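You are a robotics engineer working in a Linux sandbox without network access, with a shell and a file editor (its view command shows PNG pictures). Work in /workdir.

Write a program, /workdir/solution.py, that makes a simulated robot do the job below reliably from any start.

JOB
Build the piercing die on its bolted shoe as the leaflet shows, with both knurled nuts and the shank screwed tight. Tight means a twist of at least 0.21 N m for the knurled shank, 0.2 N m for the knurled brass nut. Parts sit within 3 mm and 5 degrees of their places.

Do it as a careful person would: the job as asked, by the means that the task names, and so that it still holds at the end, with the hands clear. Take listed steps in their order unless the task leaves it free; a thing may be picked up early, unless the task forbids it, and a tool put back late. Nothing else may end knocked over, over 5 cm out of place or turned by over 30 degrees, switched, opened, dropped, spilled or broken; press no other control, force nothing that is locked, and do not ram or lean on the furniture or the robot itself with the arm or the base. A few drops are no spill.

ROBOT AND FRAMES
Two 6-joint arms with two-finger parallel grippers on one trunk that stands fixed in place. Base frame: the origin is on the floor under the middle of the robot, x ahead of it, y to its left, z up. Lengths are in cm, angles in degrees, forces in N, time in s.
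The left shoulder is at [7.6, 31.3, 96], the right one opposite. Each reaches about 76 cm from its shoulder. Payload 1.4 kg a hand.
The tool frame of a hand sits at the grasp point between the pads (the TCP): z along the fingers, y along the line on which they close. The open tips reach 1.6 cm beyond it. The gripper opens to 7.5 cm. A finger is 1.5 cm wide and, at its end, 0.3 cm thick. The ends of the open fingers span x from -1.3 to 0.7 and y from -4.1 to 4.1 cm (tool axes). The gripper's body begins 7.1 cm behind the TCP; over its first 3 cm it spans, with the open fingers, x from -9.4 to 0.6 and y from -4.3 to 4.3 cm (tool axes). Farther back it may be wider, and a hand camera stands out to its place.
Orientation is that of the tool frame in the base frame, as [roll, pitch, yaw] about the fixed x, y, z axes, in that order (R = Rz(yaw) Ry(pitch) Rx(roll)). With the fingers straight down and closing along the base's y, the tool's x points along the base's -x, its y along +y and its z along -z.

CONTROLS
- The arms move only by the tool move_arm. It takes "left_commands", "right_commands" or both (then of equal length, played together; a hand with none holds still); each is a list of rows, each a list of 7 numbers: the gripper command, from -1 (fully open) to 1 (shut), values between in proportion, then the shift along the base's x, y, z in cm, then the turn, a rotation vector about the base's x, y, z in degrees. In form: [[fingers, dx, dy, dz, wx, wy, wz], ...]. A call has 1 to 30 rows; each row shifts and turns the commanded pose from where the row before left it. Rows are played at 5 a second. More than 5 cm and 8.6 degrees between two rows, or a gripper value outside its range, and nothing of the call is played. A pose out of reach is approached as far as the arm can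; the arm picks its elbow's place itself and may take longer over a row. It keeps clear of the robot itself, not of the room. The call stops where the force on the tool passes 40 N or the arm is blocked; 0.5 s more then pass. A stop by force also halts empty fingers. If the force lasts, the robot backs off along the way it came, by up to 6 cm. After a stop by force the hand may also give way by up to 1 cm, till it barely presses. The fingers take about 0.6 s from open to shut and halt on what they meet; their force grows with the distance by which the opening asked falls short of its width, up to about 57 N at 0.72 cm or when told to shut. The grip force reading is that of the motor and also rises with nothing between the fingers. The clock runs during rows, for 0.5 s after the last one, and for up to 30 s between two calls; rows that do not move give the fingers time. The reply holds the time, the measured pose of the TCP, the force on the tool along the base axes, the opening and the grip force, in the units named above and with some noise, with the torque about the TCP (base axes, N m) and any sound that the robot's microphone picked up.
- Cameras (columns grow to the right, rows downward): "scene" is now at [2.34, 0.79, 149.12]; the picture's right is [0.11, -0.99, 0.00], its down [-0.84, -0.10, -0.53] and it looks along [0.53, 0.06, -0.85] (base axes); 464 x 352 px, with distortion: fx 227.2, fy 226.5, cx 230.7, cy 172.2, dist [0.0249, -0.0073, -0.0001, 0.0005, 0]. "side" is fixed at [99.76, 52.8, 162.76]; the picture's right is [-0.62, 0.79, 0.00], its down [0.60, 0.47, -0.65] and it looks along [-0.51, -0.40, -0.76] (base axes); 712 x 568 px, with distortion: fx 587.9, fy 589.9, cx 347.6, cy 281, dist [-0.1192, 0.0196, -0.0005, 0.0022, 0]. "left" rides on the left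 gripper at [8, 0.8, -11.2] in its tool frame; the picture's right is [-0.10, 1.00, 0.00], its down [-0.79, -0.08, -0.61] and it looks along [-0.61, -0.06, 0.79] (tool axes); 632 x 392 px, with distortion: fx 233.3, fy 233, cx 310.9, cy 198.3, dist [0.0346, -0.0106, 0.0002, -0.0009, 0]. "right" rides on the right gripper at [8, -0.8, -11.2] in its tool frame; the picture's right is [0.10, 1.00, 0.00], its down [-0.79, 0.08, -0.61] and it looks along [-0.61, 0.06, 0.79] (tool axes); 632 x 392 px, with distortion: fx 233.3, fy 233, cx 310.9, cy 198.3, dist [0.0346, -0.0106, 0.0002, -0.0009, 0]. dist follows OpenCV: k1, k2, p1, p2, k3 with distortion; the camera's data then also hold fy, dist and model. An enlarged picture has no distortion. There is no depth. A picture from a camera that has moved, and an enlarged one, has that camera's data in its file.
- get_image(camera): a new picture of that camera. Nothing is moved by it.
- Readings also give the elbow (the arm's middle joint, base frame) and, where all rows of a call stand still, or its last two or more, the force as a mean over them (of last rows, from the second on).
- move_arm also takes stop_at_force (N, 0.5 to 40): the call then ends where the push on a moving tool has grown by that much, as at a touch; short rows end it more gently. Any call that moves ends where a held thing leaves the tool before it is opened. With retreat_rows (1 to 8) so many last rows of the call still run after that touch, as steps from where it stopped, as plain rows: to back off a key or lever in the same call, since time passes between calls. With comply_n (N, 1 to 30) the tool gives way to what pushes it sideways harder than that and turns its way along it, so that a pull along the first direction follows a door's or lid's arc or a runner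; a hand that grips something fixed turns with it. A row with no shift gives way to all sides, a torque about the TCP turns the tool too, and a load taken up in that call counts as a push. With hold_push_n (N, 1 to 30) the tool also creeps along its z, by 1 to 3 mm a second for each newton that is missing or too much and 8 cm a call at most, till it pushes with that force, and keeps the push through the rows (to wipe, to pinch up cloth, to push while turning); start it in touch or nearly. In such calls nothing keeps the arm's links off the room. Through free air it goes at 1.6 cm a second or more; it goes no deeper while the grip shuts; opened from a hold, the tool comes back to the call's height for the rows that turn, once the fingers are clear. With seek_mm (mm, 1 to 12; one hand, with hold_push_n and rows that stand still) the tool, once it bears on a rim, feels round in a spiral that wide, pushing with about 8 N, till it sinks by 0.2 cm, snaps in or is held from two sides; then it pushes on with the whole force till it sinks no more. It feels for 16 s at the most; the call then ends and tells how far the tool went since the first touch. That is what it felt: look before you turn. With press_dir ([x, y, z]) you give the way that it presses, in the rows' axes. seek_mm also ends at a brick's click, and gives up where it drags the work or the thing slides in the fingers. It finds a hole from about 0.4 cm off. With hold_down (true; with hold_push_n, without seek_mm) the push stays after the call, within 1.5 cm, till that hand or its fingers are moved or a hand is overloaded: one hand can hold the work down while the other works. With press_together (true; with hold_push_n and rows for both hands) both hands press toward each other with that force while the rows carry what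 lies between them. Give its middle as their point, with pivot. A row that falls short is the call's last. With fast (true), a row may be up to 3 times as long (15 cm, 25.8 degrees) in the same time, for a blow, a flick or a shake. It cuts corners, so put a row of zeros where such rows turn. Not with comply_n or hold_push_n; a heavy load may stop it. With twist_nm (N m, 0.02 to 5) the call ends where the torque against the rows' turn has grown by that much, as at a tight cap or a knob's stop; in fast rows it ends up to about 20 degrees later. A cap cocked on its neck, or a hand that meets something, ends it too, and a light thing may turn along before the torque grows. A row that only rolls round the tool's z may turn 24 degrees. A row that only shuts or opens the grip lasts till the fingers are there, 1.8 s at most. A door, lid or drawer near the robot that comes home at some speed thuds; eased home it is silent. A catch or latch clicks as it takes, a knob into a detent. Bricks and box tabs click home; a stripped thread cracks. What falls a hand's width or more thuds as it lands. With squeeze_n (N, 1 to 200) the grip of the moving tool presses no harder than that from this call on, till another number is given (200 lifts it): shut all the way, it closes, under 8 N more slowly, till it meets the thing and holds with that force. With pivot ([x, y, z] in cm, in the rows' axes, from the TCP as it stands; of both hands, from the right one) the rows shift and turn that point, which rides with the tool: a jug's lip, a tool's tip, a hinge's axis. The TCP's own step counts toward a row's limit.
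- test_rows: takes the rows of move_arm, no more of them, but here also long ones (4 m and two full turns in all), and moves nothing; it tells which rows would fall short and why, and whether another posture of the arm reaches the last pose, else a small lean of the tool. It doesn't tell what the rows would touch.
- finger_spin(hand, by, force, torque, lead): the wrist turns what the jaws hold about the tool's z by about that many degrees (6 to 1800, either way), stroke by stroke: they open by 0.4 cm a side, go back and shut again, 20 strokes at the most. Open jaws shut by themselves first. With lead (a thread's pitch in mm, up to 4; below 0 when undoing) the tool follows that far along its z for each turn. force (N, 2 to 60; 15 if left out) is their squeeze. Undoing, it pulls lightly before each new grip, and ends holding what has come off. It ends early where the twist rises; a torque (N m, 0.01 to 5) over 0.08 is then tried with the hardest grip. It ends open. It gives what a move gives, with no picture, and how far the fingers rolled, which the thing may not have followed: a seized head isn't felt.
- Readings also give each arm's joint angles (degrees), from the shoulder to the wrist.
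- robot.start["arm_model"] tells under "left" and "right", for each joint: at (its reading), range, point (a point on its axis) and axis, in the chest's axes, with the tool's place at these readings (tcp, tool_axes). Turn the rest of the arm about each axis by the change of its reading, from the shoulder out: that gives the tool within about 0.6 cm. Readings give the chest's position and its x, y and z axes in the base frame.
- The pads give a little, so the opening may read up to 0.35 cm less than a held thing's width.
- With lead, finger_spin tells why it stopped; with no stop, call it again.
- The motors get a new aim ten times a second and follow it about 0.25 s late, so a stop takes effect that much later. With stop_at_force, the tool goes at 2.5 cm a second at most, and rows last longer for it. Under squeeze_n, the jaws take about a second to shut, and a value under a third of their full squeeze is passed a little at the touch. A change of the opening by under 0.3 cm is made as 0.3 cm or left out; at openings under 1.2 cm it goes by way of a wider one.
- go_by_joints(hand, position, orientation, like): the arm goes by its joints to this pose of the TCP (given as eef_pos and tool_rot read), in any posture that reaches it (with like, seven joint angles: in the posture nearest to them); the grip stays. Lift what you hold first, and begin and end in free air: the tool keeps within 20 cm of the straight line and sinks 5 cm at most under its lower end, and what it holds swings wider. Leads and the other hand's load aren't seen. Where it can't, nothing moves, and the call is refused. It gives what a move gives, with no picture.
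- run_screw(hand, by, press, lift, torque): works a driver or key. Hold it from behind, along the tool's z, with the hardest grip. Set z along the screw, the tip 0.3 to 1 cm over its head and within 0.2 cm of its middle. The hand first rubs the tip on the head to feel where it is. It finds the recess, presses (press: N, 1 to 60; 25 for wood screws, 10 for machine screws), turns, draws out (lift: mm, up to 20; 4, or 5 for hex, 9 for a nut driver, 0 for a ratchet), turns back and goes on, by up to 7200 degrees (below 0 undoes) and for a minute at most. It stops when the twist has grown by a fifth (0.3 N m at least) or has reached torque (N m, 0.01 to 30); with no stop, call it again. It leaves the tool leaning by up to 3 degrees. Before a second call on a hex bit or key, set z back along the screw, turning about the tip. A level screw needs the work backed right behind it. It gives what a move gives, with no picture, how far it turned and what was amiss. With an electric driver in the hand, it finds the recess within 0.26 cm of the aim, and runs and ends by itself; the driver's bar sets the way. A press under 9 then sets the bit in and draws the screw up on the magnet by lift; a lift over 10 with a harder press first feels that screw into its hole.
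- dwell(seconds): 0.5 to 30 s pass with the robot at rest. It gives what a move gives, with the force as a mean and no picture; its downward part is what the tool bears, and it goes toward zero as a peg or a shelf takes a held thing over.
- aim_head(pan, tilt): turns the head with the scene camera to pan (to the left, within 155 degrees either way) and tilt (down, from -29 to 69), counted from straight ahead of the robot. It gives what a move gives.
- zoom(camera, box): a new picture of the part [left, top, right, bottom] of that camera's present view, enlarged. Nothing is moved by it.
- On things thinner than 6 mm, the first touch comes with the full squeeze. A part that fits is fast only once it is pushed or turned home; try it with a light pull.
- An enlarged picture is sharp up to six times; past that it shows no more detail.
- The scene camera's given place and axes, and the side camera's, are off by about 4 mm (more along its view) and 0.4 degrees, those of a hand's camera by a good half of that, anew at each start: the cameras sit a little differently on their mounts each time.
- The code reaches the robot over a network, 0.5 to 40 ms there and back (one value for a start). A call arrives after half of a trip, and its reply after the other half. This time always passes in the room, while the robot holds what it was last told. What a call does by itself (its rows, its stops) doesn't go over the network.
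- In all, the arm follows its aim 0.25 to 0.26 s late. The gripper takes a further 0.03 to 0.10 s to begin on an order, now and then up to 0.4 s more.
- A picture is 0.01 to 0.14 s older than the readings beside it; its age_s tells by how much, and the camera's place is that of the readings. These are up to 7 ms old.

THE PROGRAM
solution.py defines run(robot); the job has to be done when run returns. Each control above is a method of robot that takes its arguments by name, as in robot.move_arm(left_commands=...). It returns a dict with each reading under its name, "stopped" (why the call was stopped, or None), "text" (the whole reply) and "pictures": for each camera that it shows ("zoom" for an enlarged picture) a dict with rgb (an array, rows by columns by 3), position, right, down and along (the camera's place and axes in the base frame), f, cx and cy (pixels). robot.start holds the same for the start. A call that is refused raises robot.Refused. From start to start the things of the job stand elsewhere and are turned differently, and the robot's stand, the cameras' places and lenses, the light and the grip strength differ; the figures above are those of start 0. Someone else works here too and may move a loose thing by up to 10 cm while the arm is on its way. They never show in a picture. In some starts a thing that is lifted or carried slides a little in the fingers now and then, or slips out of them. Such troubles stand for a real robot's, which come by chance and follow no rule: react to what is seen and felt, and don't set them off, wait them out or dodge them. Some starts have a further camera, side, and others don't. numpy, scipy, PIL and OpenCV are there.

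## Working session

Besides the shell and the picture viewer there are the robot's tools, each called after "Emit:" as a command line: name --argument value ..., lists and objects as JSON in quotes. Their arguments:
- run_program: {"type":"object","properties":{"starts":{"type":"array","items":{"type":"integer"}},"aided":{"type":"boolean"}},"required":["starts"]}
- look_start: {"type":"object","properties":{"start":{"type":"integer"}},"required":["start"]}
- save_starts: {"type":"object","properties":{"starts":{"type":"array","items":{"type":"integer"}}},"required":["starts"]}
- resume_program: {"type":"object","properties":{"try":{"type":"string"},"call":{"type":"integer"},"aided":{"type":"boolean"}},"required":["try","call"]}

Start 0 reads:
t: 0.0
left_eef_pos: [24.32, 48.85, 98.66]
left_tool_rot: [179.2, -0.9, -179.8]
left_ft_force: [-0.6, -0.3, 0.5]
left_moment: [0.01, 0.02, 0.04]
left_gripper_width: 7.5
left_grasp_force: 0.1
left_joint angles: [-39.0, 5.2, 0.0, 97.8, 77.2, 91.2, -38.8]
left_elbow: [9.4, 32.8, 122.3]
right_eef_pos: [27.74, -44.02, 98.45]
right_tool_rot: [-178.9, -0.6, 179.7]
right_ft_force: [-0.1, -0.4, 0.2]
right_moment: [0.02, -0.04, -0.01]
right_gripper_width: 7.5
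right_grasp_force: 0.1
right_joint angles: [-27.6, 5.3, 0.0, 98.1, 76.6, 91.2, -27.3]
right_elbow: [10.0, -32.11, 122.3]
chest position: [-0.03, -0.01, 96.01]
chest axes: [[1.0, 0.0004, 0.0], [-0.0004, 1.0, 0.0], [0.0, 0.0, 1.0]]
head pan, tilt: [6.5, 57.7]
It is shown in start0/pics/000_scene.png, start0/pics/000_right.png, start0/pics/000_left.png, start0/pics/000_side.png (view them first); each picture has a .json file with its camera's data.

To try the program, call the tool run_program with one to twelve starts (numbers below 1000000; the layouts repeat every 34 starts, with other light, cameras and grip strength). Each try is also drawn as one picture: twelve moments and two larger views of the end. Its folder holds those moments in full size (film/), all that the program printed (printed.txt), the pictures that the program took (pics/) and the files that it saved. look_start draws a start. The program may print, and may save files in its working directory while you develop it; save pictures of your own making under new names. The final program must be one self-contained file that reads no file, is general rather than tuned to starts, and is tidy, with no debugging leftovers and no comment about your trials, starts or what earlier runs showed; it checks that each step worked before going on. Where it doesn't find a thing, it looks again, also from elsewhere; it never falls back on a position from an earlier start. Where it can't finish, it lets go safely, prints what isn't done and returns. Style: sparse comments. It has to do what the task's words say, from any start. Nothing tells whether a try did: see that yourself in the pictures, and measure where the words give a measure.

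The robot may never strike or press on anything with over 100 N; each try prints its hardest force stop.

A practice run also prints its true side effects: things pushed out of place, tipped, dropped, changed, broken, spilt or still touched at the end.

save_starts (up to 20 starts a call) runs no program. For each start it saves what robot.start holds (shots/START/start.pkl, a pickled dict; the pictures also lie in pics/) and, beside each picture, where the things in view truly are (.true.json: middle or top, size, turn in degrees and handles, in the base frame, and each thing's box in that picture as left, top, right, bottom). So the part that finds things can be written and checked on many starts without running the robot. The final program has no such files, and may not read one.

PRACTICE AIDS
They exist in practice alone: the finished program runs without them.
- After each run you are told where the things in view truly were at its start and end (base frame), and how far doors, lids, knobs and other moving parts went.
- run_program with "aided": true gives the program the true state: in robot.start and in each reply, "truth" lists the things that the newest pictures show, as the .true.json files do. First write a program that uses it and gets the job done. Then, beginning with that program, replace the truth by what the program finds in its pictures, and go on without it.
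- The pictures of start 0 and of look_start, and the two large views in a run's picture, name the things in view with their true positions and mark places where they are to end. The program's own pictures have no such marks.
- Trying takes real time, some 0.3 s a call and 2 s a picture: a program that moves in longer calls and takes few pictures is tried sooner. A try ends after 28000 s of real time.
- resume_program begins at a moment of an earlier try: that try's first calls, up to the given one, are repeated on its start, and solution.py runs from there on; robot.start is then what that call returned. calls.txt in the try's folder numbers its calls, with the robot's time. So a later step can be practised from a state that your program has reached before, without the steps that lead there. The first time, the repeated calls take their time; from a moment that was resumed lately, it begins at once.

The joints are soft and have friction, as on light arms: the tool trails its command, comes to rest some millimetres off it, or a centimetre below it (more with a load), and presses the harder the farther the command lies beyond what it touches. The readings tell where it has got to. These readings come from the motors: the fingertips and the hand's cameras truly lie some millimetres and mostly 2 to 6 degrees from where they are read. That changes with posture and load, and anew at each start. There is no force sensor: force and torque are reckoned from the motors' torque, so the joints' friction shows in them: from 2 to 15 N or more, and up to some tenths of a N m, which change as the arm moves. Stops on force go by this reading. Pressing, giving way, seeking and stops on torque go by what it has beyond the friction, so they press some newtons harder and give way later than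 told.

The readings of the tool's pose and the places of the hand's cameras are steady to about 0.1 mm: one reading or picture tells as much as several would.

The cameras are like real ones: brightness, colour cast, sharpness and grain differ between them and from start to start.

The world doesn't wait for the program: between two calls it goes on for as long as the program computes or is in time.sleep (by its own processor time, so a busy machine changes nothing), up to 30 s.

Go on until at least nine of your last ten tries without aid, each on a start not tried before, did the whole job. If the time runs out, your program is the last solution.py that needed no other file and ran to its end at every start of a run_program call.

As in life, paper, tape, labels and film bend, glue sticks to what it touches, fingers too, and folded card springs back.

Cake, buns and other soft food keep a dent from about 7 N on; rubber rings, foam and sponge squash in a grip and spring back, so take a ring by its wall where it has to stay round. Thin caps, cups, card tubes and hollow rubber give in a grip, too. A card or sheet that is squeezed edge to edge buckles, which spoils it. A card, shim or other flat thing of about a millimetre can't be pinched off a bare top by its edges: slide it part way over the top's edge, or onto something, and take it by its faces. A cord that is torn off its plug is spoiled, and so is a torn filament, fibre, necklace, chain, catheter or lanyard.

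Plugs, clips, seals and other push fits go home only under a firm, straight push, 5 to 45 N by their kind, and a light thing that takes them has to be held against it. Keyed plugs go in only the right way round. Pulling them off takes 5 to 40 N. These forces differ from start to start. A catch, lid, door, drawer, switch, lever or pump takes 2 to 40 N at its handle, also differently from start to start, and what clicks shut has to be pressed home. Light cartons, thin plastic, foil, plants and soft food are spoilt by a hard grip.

```bash
cd /workdir; ls -laR . | head -60; nproc; free -g; python3 -c "import cv2, scipy, numpy; print(cv2.__version__, scipy.__version__, numpy.__version__)"; pip list 2>/dev/null
```

```text
.:
total 16
drwxr-xr-x  4 agent agent 4096 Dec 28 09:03 .
drwxr-xr-x 22 root  root  4096 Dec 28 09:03 ..
drwxr-xr-x  2 agent agent 4096 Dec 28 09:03 pics
drwxr-xr-x  3 agent agent 4096 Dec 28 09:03 start0

./pics:
total 8
drwxr-xr-x 2 agent agent 4096 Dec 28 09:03 .
drwxr-xr-x 4 agent agent 4096 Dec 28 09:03 ..

./start0:
total 12
drwxr-xr-x 3 agent agent 4096 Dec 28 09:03 .
drwxr-xr-x 4 agent agent 4096 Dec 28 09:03 ..
drwxr-xr-x 2 agent agent 4096 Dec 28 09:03 pics

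./start0/pics:
total 1512
drwxr-xr-x 2 agent agent   4096 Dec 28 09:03 .
drwxr-xr-x 3 agent agent   4096 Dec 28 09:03 ..
-rw-r--r-- 1 agent agent    275 Jan  1  1970 000_left.json
-rw-r--r-- 1 agent agent 310528 Jan  1  1970 000_left.png
-rw-r--r-- 1 agent agent    275 Jan  1  1970 000_right.json
-rw-r--r-- 1 agent agent 334905 Jan  1  1970 000_right.png
-rw-r--r-- 1 agent agent    273 Jan  1  1970 000_scene.json
-rw-r--r-- 1 agent agent 272160 Jan  1  1970 000_scene.png
-rw-r--r-- 1 agent agent    271 Jan  1  1970 000_side.json
-rw-r--r-- 1 agent agent 599084 Jan  1  1970 000_side.png
2
               total        used        free      shared  buff/cache   available
Mem:               3           0           3           0           0           3
Swap:              0           0           0
4.12.0 1.16.1 2.3.5
```

View /workdir/start0/pics/000_scene.png

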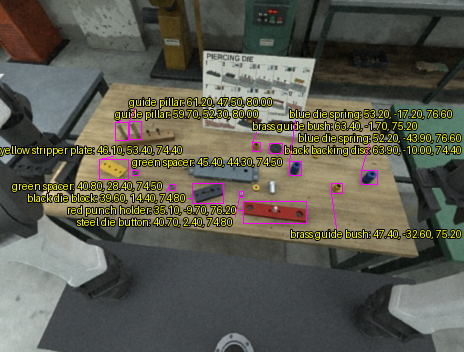

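View /workdir/start0/pics/000_side.png

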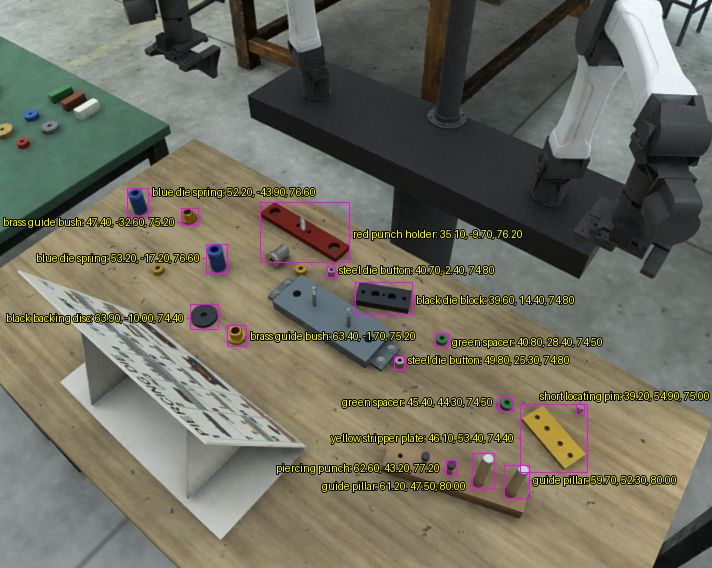

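View /workdir/start0/pics/000_left.png

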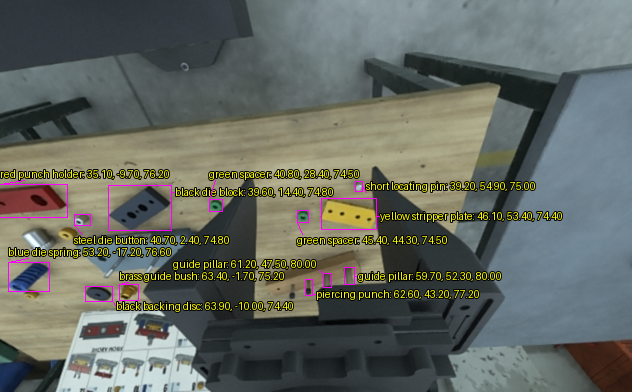

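View /workdir/start0/pics/000_right.png

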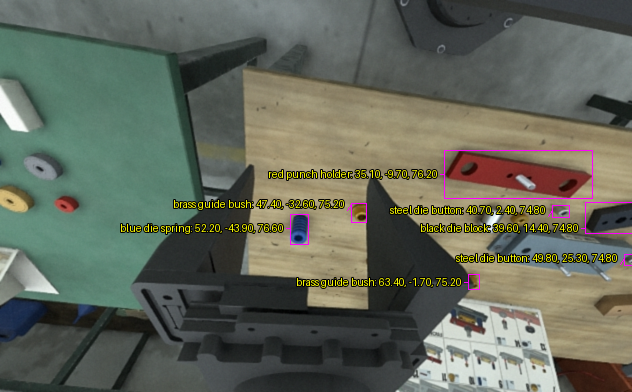

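```bash
cd /workdir; cat start0/pics/*.json; cat > solution.py <<'EOF'
import numpy as np, pickle
def run(robot):
    s = robot.start
    print(s.keys())
    print(s['text'])
    print(s.get('arm_model'))
    print(s.get('truth'))
    r = robot.zoom(camera='scene', box=[195,45,325,145])
    print(r['text'])
    for b in ([200,48,262,95],[255,48,317,95],[200,90,262,137],[255,90,317,137]):
        r = robot.zoom(camera='scene', box=b)
    r = robot.zoom(camera='scene', box=[170,140,290,230])
    r = robot.zoom(camera='scene', box=[90,110,200,200])
    r = robot.zoom(camera='scene', box=[240,130,390,240])
    print({k:(v if k!='rgb' else v.shape) for k,v in r['pictures']['zoom'].items()})
EOF
```

```text
{"position": [16.49, 49.5, 109.96], "right": [0.0933, 0.9956, 0.0132], "down": [0.7965, -0.0826, 0.5991], "along": [0.5975, -0.0455, -0.8006], "f": 233.3, "cx": 310.9, "cy": 198.3, "fy": 233.0, "dist": [0.0346, -0.0106, 0.0002, -0.0009, 0], "model": "radial", "age_s": 0.085}{"position": [20.0, -44.46, 109.75], "right": [-0.0941, 0.9954, -0.017], "down": [0.7933, 0.0853, 0.6028], "along": [0.6015, 0.0432, -0.7977], "f": 233.3, "cx": 310.9, "cy": 198.3, "fy": 233.0, "dist": [0.0346, -0.0106, 0.0002, -0.0009, 0], "model": "radial", "age_s": 0.092}{"position": [2.34, 0.79, 149.12], "right": [0.1134, -0.9935, 0.0], "down": [-0.8402, -0.0959, -0.5338], "along": [0.5304, 0.0605, -0.8456], "f": 227.2, "cx": 230.7, "cy": 172.2, "fy": 226.5, "dist": [0.0249, -0.0073, -0.0001, 0.0005, 0], "model": "radial", "age_s": 0.091}{"position": [99.76, 52.8, 162.76], "right": [-0.617, 0.787, 0.0], "down": [0.5969, 0.468, -0.6517], "along": [-0.5128, -0.4021, -0.7585], "f": 587.9, "cx": 347.6, "cy": 281.0, "fy": 589.9, "dist": [-0.1192, 0.0196, -0.0005, 0.0022, 0], "model": "radial", "age_s": 0.102}
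```

Emit:
run_program --starts '[0]' --aided true

```text
start 0: the program ran to its end; ended at 0 s after 8 calls; force stops 0; side effects: none; picture: runs/001_start0/film.png
truly, at the start (base frame, cm): black die block middle [39.6, 14.4, 74.8], turned 116.0 degrees; yellow stripper plate middle [46.1, 53.4, 74.4], turned 68.0 degrees; short locating pin middle [39.2, 54.9, 75.0], turned -16.0 degrees; red punch holder middle [35.1, -9.7, 76.2], turned -91.0 degrees; black backing disc middle [63.9, -10.0, 74.4], turned 139.0 degrees; guide pillar middle [59.7, 52.3, 80.0], turned -73.0 degrees; steel die button middle [40.7, 2.4, 74.8], turned -55.0 degrees; green spacer middle [40.8, 28.4, 74.5], turned -131.0 degrees; blue die spring middle [52.2, -43.9, 76.6], turned -131.0 degrees; brass guide bush middle [63.4, -1.7, 75.2], turned 12.0 degrees; piercing punch middle [62.6, 43.2, 77.2], turned -73.0 degrees; guide pillar middle [61.2, 47.5, 80.0], turned -73.0 degrees; steel die button middle [49.8, 25.3, 74.8], turned 125.0 degrees; green spacer middle [45.4, 44.3, 74.5], turned 164.0 degrees; blue die spring middle [53.2, -17.2, 76.6], turned -121.0 degrees; brass guide bush middle [47.4, -32.6, 75.2], turned 93.0 degrees
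truly, at the end (base frame, cm): black die block middle [39.6, 14.4, 74.8], turned 116.0 degrees; yellow stripper plate middle [46.1, 53.4, 74.4], turned 68.0 degrees; short locating pin middle [39.2, 54.9, 75.0], turned -16.0 degrees; red punch holder middle [35.1, -9.7, 76.2], turned -91.0 degrees; black backing disc middle [63.9, -10.0, 74.4], turned 139.0 degrees; guide pillar middle [59.7, 52.3, 80.0], turned -73.0 degrees; steel die button middle [40.7, 2.4, 74.8], turned -55.0 degrees; green spacer middle [40.8, 28.4, 74.5], turned -131.0 degrees; blue die spring middle [52.2, -43.9, 76.6], turned -131.0 degrees; brass guide bush middle [63.4, -1.7, 75.2], turned 12.0 degrees; piercing punch middle [62.6, 43.2, 77.2], turned -73.0 degrees; guide pillar middle [61.2, 47.5, 80.0], turned -73.0 degrees; steel die button middle [49.8, 25.3, 74.8], turned 125.0 degrees; green spacer middle [45.4, 44.3, 74.5], turned 164.0 degrees; blue die spring middle [53.2, -17.2, 76.6], turned -121.0 degrees; brass guide bush middle [47.4, -32.6, 75.2], turned 93.0 degrees
': 'black die block', 'centre': [39.6, 14.4, 74.8], 'size': [10.4, 4.6, 1.6], 'yaw': 116.0, 'tilt': 0, 'foot_top_z': [74.0, 75.6]}, {'name': 'yellow stripper plate', 'centre': [46.1, 53.4, 74.4], 'size': [10.4, 4.6, 0.8], 'yaw': 68.0, 'tilt': 0, 'foot_top_z': [74.0, 74.8]}, {'name': 'short locating pin', 'centre': [39.2, 54.9, 75.0], 'size': [1.2, 1.2, 2.1], 'yaw': -16.0, 'tilt': 0, 'foot_top_z': [74.0, 76.1]}, {'name': 'red punch holder', 'centre': [35.1, -9.7, 76.2], 'size': [21.6, 4.6, 4.4], 'yaw': -91.0, 'tilt': 0, 'foot_top_z': [74.0, 78.4]}, {'name': 'black backing disc', 'centre': [63.9, -10.0, 74.4], 'size': [5.2, 5.2, 0.8], 'yaw': 139.0, 'tilt': 0, 'foot_top_z': [74.0, 74.8]}, {'name': 'guide pillar',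 'centre': [59.7, 52.3, 80.0], 'size': [1.6, 1.6, 10.8], 'yaw': -73.0, 'tilt': 0, 'foot_top_z': [74.6, 85.4]}, {'name': 'steel die button', 'centre': [40.7, 2.4, 74.8], 'size': [1.6, 1.6, 1.6], 'yaw': -55.0, 'tilt': 0, 'foot_top_z': [74.0, 75.6]}, {'name': 'green spacer', 'centre': [40.8, 28.4, 74.5], 'size': [2.2, 2.2, 1.0], 'yaw': -131.0, 'tilt': 0, 'foot_top_z': [74.0, 75.0]}, {'name': 'blue die spring', 'centre': [52.2, -43.9, 76.6], 'size': [3.2, 3.2, 5.2], 'yaw': -131.0, 'tilt': 0, 'foot_top_z': [74.0, 79.2]}, {'name': 'brass guide bush', 'centre': [63.4, -1.7, 75.2], 'size': [3.4, 3.4, 2.4], 'yaw': 12.0, 'tilt': 0, 'foot_top_z': [74.0, 76.4]}, {'name': 'piercing punch', 'centre': [62.6, 43.2, 77.2], 'size': [1.3, 1.3, 5.3], 'yaw': -73.0, 'tilt': 0, 'foot_top_z': [74.6, 79.9]}, {'name': 'guide pillar', 'centre': [61.2, 47.5, 80.0], 'size': [1.6, 1.6, 10.8], 'yaw': -73.0, 'tilt': 0, 'foot_top_z': [74.6, 85.4]}, {'name': 'steel die button', 'centre': [49.8, 25.3, 74.8], 'size': [1.6, 1.6, 1.6], 'yaw': 125.0, 'tilt': 0, 'foot_top_z': [74.0, 75.6]}, {'name': 'green spacer', 'centre': [45.4, 44.3, 74.5], 'size': [2.2, 2.2, 1.0], 'yaw': 164.0, 'tilt': 0, 'foot_top_z': [74.0, 75.0]}, {'name': 'blue die spring', 'centre': [53.2, -17.2, 76.6], 'size': [3.2, 3.2, 5.2], 'yaw': -121.0, 'tilt': 0, 'foot_top_z': [74.0, 79.2]}, {'name': 'brass guide bush', 'centre': [47.4, -32.6, 75.2], 'size': [3.4, 3.4, 2.4], 'yaw': 93.0, 'tilt': 0, 'foot_top_z': [74.0, 76.4]}]
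3.56 times; it has an f, cx and cy of its own
{'position': array([  2.34,   0.79, 149.12]), 'right': array([ 0.113 , -0.9936,  0.    ]), 'down': array([-0.8402, -0.0956, -0.5338]), 'along': array([ 0.5304,  0.0603, -0.8456]), 'f': 711.2, 'cx': -29.2, 'cy': 137.1, 'age_s': 0.084, 'rgb': (354, 464, 3)}
```

Emit:
save_starts --starts '[0,1,2,3,4,5,6,7,8,9,10,11,12,13,14,15,16,17,18,19]'

```text
shots/0: start.pkl, pics/000_scene.true.json, pics/000_right.true.json, pics/000_left.true.json, pics/000_side.true.json
shots/1: start.pkl, pics/000_scene.true.json, pics/000_right.true.json, pics/000_left.true.json, pics/000_side.true.json
shots/2: start.pkl, pics/000_scene.true.json, pics/000_right.true.json, pics/000_left.true.json, pics/000_side.true.json
shots/3: start.pkl, pics/000_scene.true.json, pics/000_right.true.json, pics/000_left.true.json, pics/000_side.true.json
shots/4: start.pkl, pics/000_scene.true.json, pics/000_right.true.json, pics/000_left.true.json, pics/000_side.true.json
shots/5: start.pkl, pics/000_scene.true.json, pics/000_right.true.json, pics/000_left.true.json, pics/000_side.true.json
shots/6: start.pkl, pics/000_scene.true.json, pics/000_right.true.json, pics/000_left.true.json, pics/000_side.true.json
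shots/7: start.pkl, pics/000_scene.true.json, pics/000_right.true.json, pics/000_left.true.json, pics/000_side.true.json
shots/8: start.pkl, pics/000_scene.true.json, pics/000_right.true.json, pics/000_left.true.json, pics/000_side.true.json
shots/9: start.pkl, pics/000_scene.true.json, pics/000_right.true.json, pics/000_left.true.json, pics/000_side.true.json
shots/10: start.pkl, pics/000_scene.true.json, pics/000_right.true.json, pics/000_left.true.json, pics/000_side.true.json
shots/11: start.pkl, pics/000_scene.true.json, pics/000_right.true.json, pics/000_left.true.json, pics/000_side.true.json
shots/12: start.pkl, pics/000_scene.true.json, pics/000_right.true.json, pics/000_left.true.json, pics/000_side.true.json
shots/13: start.pkl, pics/000_scene.true.json, pics/000_right.true.json, pics/000_left.true.json, pics/000_side.true.json
shots/14: start.pkl, pics/000_scene.true.json, pics/000_right.true.json, pics/000_left.true.json, pics/000_side.true.json
shots/15: start.pkl, pics/000_scene.true.json, pics/000_right.true.json, pics/000_left.true.json, pics/000_side.true.json
shots/16: start.pkl, pics/000_scene.true.json, pics/000_right.true.json, pics/000_left.true.json, pics/000_side.true.json
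shots/17: start.pkl, pics/000_scene.true.json, pics/000_right.true.json, pics/000_left.true.json, pics/000_side.true.json
shots/18: start.pkl, pics/000_scene.true.json, pics/000_right.true.json, pics/000_left.true.json, pics/000_side.true.json
shots/19: start.pkl, pics/000_scene.true.json, pics/000_right.true.json, pics/000_left.true.json, pics/000_side.true.json
```

```bash
cd /workdir; ls -R runs/001_start0; cat runs/001_start0/printed.txt | cut -c1-3000; cat runs/001_start0/calls.txt; cat shots/0/pics/000_side.true.json
```

```text
runs/001_start0:
calls.txt
film
film.png
pics
printed.txt
solution.py

runs/001_start0/film:
00_0s.png
01_0s.png
02_0s.png
03_0s.png
04_0s.png
05_0s.png
06_0s.png
07_0s.png
08_0s.png
09_0s.png
10_0s.png
11_0s.png

runs/001_start0/pics:
000_left.json
000_left.png
000_right.json
000_right.png
000_scene.json
000_scene.png
000_side.json
000_side.png
001_zoom.json
001_zoom.png
002_zoom.json
002_zoom.png
003_zoom.json
003_zoom.png
004_zoom.json
004_zoom.png
005_zoom.json
005_zoom.png
006_zoom.json
006_zoom.png
007_zoom.json
007_zoom.png
008_zoom.json
008_zoom.png
dict_keys(['stopped', 'text', 't', 'left_eef_pos', 'left_tool_rot', 'left_ft_force', 'left_moment', 'left_gripper_width', 'left_grasp_force', 'left_joint angles', 'left_elbow', 'right_eef_pos', 'right_tool_rot', 'right_ft_force', 'right_moment', 'right_gripper_width', 'right_grasp_force', 'right_joint angles', 'right_elbow', 'chest position', 'chest axes', 'head pan, tilt', 'truth', 'pictures', 'arm_model'])
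t: 0.0
left_eef_pos: [24.32, 48.85, 98.66]
left_tool_rot: [179.2, -0.9, -179.8]
left_ft_force: [-0.6, -0.3, 0.5]
left_moment: [0.01, 0.02, 0.04]
left_gripper_width: 7.5
left_grasp_force: 0.1
left_joint angles: [-39.0, 5.2, 0.0, 97.8, 77.2, 91.2, -38.8]
left_elbow: [9.4, 32.8, 122.3]
right_eef_pos: [27.74, -44.02, 98.45]
right_tool_rot: [-178.9, -0.6, 179.7]
right_ft_force: [-0.1, -0.4, 0.2]
right_moment: [0.02, -0.04, -0.01]
right_gripper_width: 7.5
right_grasp_force: 0.1
right_joint angles: [-27.6, 5.3, 0.0, 98.1, 76.6, 91.2, -27.3]
right_elbow: [10.0, -32.11, 122.3]
chest position: [-0.03, -0.01, 96.01]
chest axes: [[1.0, 0.0004, 0.0], [-0.0004, 1.0, 0.0], [0.0, 0.0, 1.0]]
head pan, tilt: [6.5, 57.7]
{'left': {'at': [-39.01, 5.18, 0.0, 97.83, 77.16, 91.17, -38.82], 'range': [[-148.0, 173.0], [-88.0, 118.0], [0.0, 0.0], [2.0, 175.0], [-88.0, 88.0], [2.0, 178.0], [-118.0, 118.0]], 'point': [[6.0, 30.0, -4.09], [7.56, 31.26, 0.0], [7.56, 31.26, 0.0], [9.41, 32.76, 26.29], [29.01, 48.63, 26.62], [32.06, 51.11, 19.21], [28.94, 48.67, 15.69]], 'axis': [[0.0, 0.0, -1.0], [-0.6294, 0.7771, 0.0], [0.0, 0.0, 0.0], [-0.6294, 0.7771, 0.0], [-0.6294, 0.7771, 0.0], [0.7771, 0.6294, -0.0031], [0.0152, -0.0139, 0.9998]], 'slides': [False, False, False, False, False, False, False], 'tcp': [24.34, 48.84, 2.66], 'tool_axes': [[-0.9999, -0.0033, 0.0151], [-0.0031, 0.9999, 0.0139], [-0.0152, 0.0139, -0.9998]]}, 'right': {'at': [-27.59, 5.35, 0.0, 98.07, 76.6, 91.22, -27.32], 'range': [[-148.0, 173.0], [-88.0, 118.0], [0.0, 0.0], [2.0, 175.0], [-88.0, 88.0], [2.0, 178.0], [-118.0, 118.0]], 'point': [[6.0, -30.0, -4.09], [7.77, -30.92, 0.0], [7.77, -30.92, 0.0], [9.95, -32.06, 26.29], [32.31, -43.75, 26.44], [35.81, -45.58, 19.04], [32.27, -43.82, 15.51]], 'axis': [[0.0, 0.0, 1.0], [0.4632,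 0.8862, 0.0], [0.0, 0.0, 0.0], [0.4632, 0.8862, 0.0], [0.4632, 0.8862, 0.0], [-0.8862, 0.4632, 0.0002], [-0.01, -0.0187, -0.9998]], 'slides': [False, False, False, False, False, False, False], 'tcp': [27.74, -44.04, 2.45], 'tool_axes': [[-0.9999, 0.0049, 0.0099], [0.0047, 0.9998, -0.0188], [-0.01, -0.0187, -0.9998]]}}
[{'name': 'black die block', 'centre': [39.6, 14.4, 74.8], 'size': [10.4, 4.6, 1.6], 'yaw': 116.0, 'tilt': 0, 'foot_top_z': [74.0, 75.6]}, {'name': 'yellow stripper plate', 'centre': [46.1, 53.4, 74.4], 'size': [10.4, 4.6, 0.8], 'yaw': 68.0, 'tilt': 0, 'foot_top_z': [74.0, 74.8]}, {'name': 'short locating pin', 'centre': [39.2, 54.9, 75.0], 'size': [1.2, 1.2, 2.1], 'yaw': -16.0, 'tilt': 0, 'foot_top_z': [74.0, 76.1]}, {'name': 'red punch holder', 'centre': [35.1, -9.7, 76.2], 'size': [21.6, 4.6, 4.4], 'yaw': -91.0, 'tilt': 0, 'foot_top_z': [74.0, 78.4]}, {'name': 'black backing disc', 'centre': [63.9, -10.0, 74.4], 'size': [5.2, 5.2, 0.8], 'yaw': 139.0, 'tilt': 0, 'foot_top_z': [74.0, 74.8]}, {'name': 'guide pillar', 'centre': [59.7, 52.3, 80.0], 'size': [1.6, 1.6, 10.8], 'yaw': -73.0, 'tilt': 0, 'foot_top_z': [74.6, 85.4]}, {'name': 'steel die button', 'centre': [40.7, 2.4, 74.8], 'size': [1.6, 1.6, 1.6], 'yaw': -55.0, 'tilt': 0, 'foot_top_z': [74.0, 75.6]}, {'name': 'green spacer', 'centre': [40.8, 28.4, 74.5], 'size': [2.2, 2.2, 1.0], 'yaw': -131.0, 'tilt': 0, 'foot_top_z': [74.0, 75.0]}, {'name': 'blue die spring', 'centre': [52.2, -43.9, 76.6], 'size': [3.2, 3.2, 5.2], 'yaw': -131.0, 'tilt': 0, 'foot_top_z': [74.0, 79.2]}, {'name': 'brass guide bush', 'centre': [63.4, -1.7, 75.2], 'size': [3.4, 3.4, 2.4], 'yaw': 12.0, 'tilt': 0, 'foot_top_z': [74.0, 76.4]}, {'name': 'piercing punch', 'centre': [62.6, 43.2, 77.2], 'size': [1.3, 1.3, 5.3], 'yaw': -73.0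, 'tilt': 0, 'foot_top_z': [74.6, 79.9]}, {'name': 'guide pillar', 'centre': [61.2, 47.5, 80.0], 'size': [1.6, 1.6, 10.8], 'yaw': -73.0, 'tilt': 0, 'foot_top_z': [74.6, 85.4]}, {'name': 'steel die button', 'centre': [49.8, 25.3, 74.8], 'size': [1.6, 1.6, 1.6], 'yaw': 125.0, 'tilt': 0, 'foot_top_z': [74.0, 75.6]}, {'name': 'green spacer', 'centre': [45.4, 44.3, 74.5], 'size': [2.2, 2.2, 1.0], 'yaw': 164.0, 'tilt': 0, 'foot_top_z': [74.0, 75.0]}, {'name': 'blue die spring', 'centre': [53.2, -17.2, 76.6], 'size': [3.2, 3.2, 5.2], 'yaw': -121.0, 'tilt': 0, 'foot_top_z': [74.0, 79.2]}, {'name': 'brass guide bush', 'centre': [47.4, -32.6, 75.2], 'size': [3.4, 3.4, 2.4], 'yaw': 93.0, 'tilt': 0, 'foot_top_z': [74.0, 76.4]}]
3.56 times; it has an f, cx and cy of its own
{'position': array([  2.34,   0.79, 149.12]), 'right': array([ 0.113 , -0.9936,  0.    ]), 'down': array([-0.8402, -0.0956, -0.5338]), 'along': array([ 0.5304,  0.0603, -0.8456]), 'f': 711.2, 'cx': -29.2, 'cy': 137.1, 'age_s': 0.084, 'rgb': (354, 464, 3)}
1 0.1 s zoom
2 0.1 s zoom
3 0.1 s zoom
4 0.1 s zoom
5 0.2 s zoom
6 0.2 s zoom
7 0.2 s zoom
8 0.3 s zoom
{"time_s": 0.0, "things": [{"name": "black die block", "centre": [39.6, 14.4, 74.8], "size": [10.4, 4.6, 1.6], "yaw": 116.0, "tilt": 0, "foot_top_z": [74.0, 75.6], "box": [355, 282, 412, 314]}, {"name": "yellow stripper plate", "centre": [46.1, 53.4, 74.4], "size": [10.4, 4.6, 0.8], "yaw": 68.0, "tilt": 0, "foot_top_z": [74.0, 74.8], "box": [520, 404, 587, 472]}, {"name": "short locating pin", "centre": [39.2, 54.9, 75.0], "size": [1.2, 1.2, 2.1], "yaw": -16.0, "tilt": 0, "foot_top_z": [74.0, 76.1], "box": [576, 404, 584, 414]}, {"name": "red punch holder", "centre": [35.1, -9.7, 76.2], "size": [21.6, 4.6, 4.4], "yaw": -91.0, "tilt": 0, "foot_top_z": [74.0, 78.4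], "box": [260, 202, 349, 262]}, {"name": "black backing disc", "centre": [63.9, -10.0, 74.4], "size": [5.2, 5.2, 0.8], "yaw": 139.0, "tilt": 0, "foot_top_z": [74.0, 74.8], "box": [190, 304, 218, 329]}, {"name": "guide pillar", "centre": [59.7, 52.3, 80.0], "size": [1.6, 1.6, 10.8], "yaw": -73.0, "tilt": 0, "foot_top_z": [74.6, 85.4], "box": [504, 465, 529, 498]}, {"name": "steel die button", "centre": [40.7, 2.4, 74.8], "size": [1.6, 1.6, 1.6], "yaw": -55.0, "tilt": 0, "foot_top_z": [74.0, 75.6], "box": [327, 267, 335, 277]}, {"name": "green spacer", "centre": [40.8, 28.4, 74.5], "size": [2.2, 2.2, 1.0], "yaw": -131.0, "tilt": 0, "foot_top_z": [74.0, 75.0], "box": [435, 333, 448, 346]}, {"name": "blue die spring", "centre": [52.2, -43.9, 76.6], "size": [3.2, 3.2, 5.2], "yaw": -131.0, "tilt": 0, "foot_top_z": [74.0, 79.2], "box": [127, 188, 148, 216]}, {"name": "brass guide bush", "centre": [63.4, -1.7, 75.2], "size": [3.4, 3.4, 2.4], "yaw": 12.0, "tilt": 0, "foot_top_z": [74.0, 76.4], "box": [227, 325, 246, 346]}, {"name": "piercing punch", "centre": [62.6, 43.2, 77.2], "size": [1.3, 1.3, 5.3], "yaw": -73.0, "tilt": 0, "foot_top_z": [74.6, 79.9], "box": [446, 460, 456, 475]}, {"name": "guide pillar", "centre": [61.2, 47.5, 80.0], "size": [1.6, 1.6, 10.8], "yaw": -73.0, "tilt": 0, "foot_top_z": [74.6, 85.4], "box": [472, 453, 494, 488]}, {"name": "steel die button", "centre": [49.8, 25.3, 74.8], "size": [1.6, 1.6, 1.6], "yaw": 125.0, "tilt": 0, "foot_top_z": [74.0, 75.6], "box": [394, 356, 404, 369]}, {"name": "green spacer", "centre": [45.4, 44.3, 74.5], "size": [2.2, 2.2, 1.0], "yaw": 164.0, "tilt": 0, "foot_top_z": [74.0, 75.0], "box": [499, 397, 513, 411]}, {"name": "blue die spring", "centre": [53.2, -17.2, 76.6], "size": [3.2, 3.2, 5.2], "yaw": -121.0, "tilt": 0, "foot_top_z":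 [74.0, 79.2], "box": [206, 244, 227, 273]}, {"name": "brass guide bush", "centre": [47.4, -32.6, 75.2], "size": [3.4, 3.4, 2.4], "yaw": 93.0, "tilt": 0, "foot_top_z": [74.0, 76.4], "box": [181, 208, 198, 225]}]}
```

View /workdir/runs/001_start0/film.png

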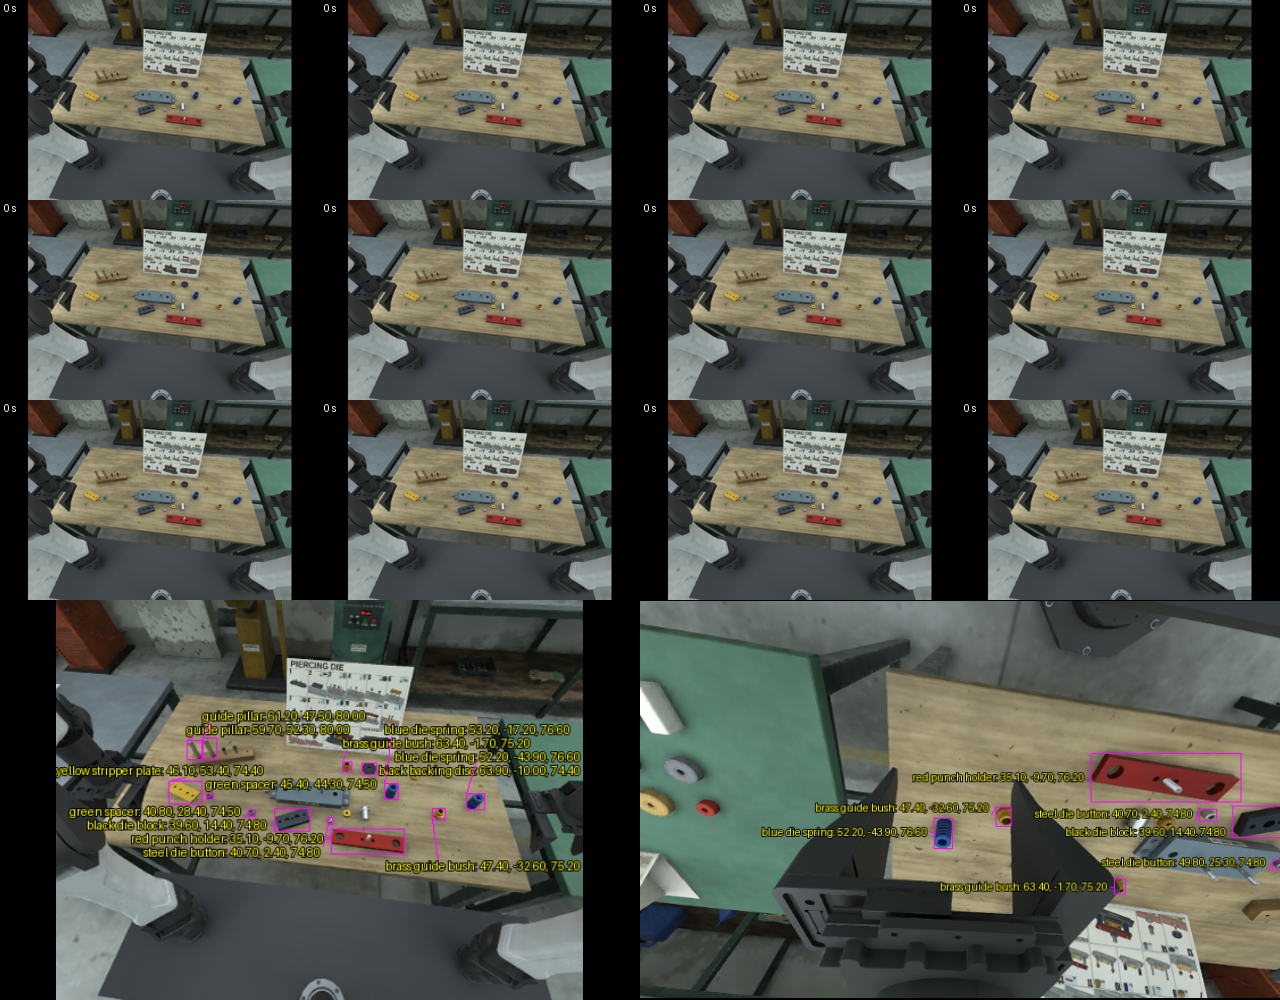

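```bash
cd /workdir; mkdir -p tools; cat > tools/mont.py <<'EOF'
import sys
from PIL import Image, ImageDraw
out=sys.argv[1]; cols=int(sys.argv[2]); sc=float(sys.argv[3]); fs=sys.argv[4:]
ims=[Image.open(f).convert('RGB') for f in fs]
ims=[i.resize((int(i.width*sc),int(i.height*sc)),Image.LANCZOS) for i in ims]
w=max(i.width for i in ims);h=max(i.height for i in ims)
rows=(len(ims)+cols-1)//cols
M=Image.new('RGB',(w*cols,h*rows))
for k,i in enumerate(ims):
    d=ImageDraw.Draw(i); d.text((2,2),'/'.join(fs[k].split('/')[-3:]).replace('pics/',''),fill=(255,255,0))
    M.paste(i,((k%cols)*w,(k//cols)*h))
M.save(out)
EOF
python3 tools/mont.py pics/m.png 2 2 runs/001_start0/pics/00[2-5]_zoom.png; python3 tools/mont.py pics/m2.png 2 2 runs/001_start0/pics/00[1678]_zoom.png
```

```text
(no output)
```

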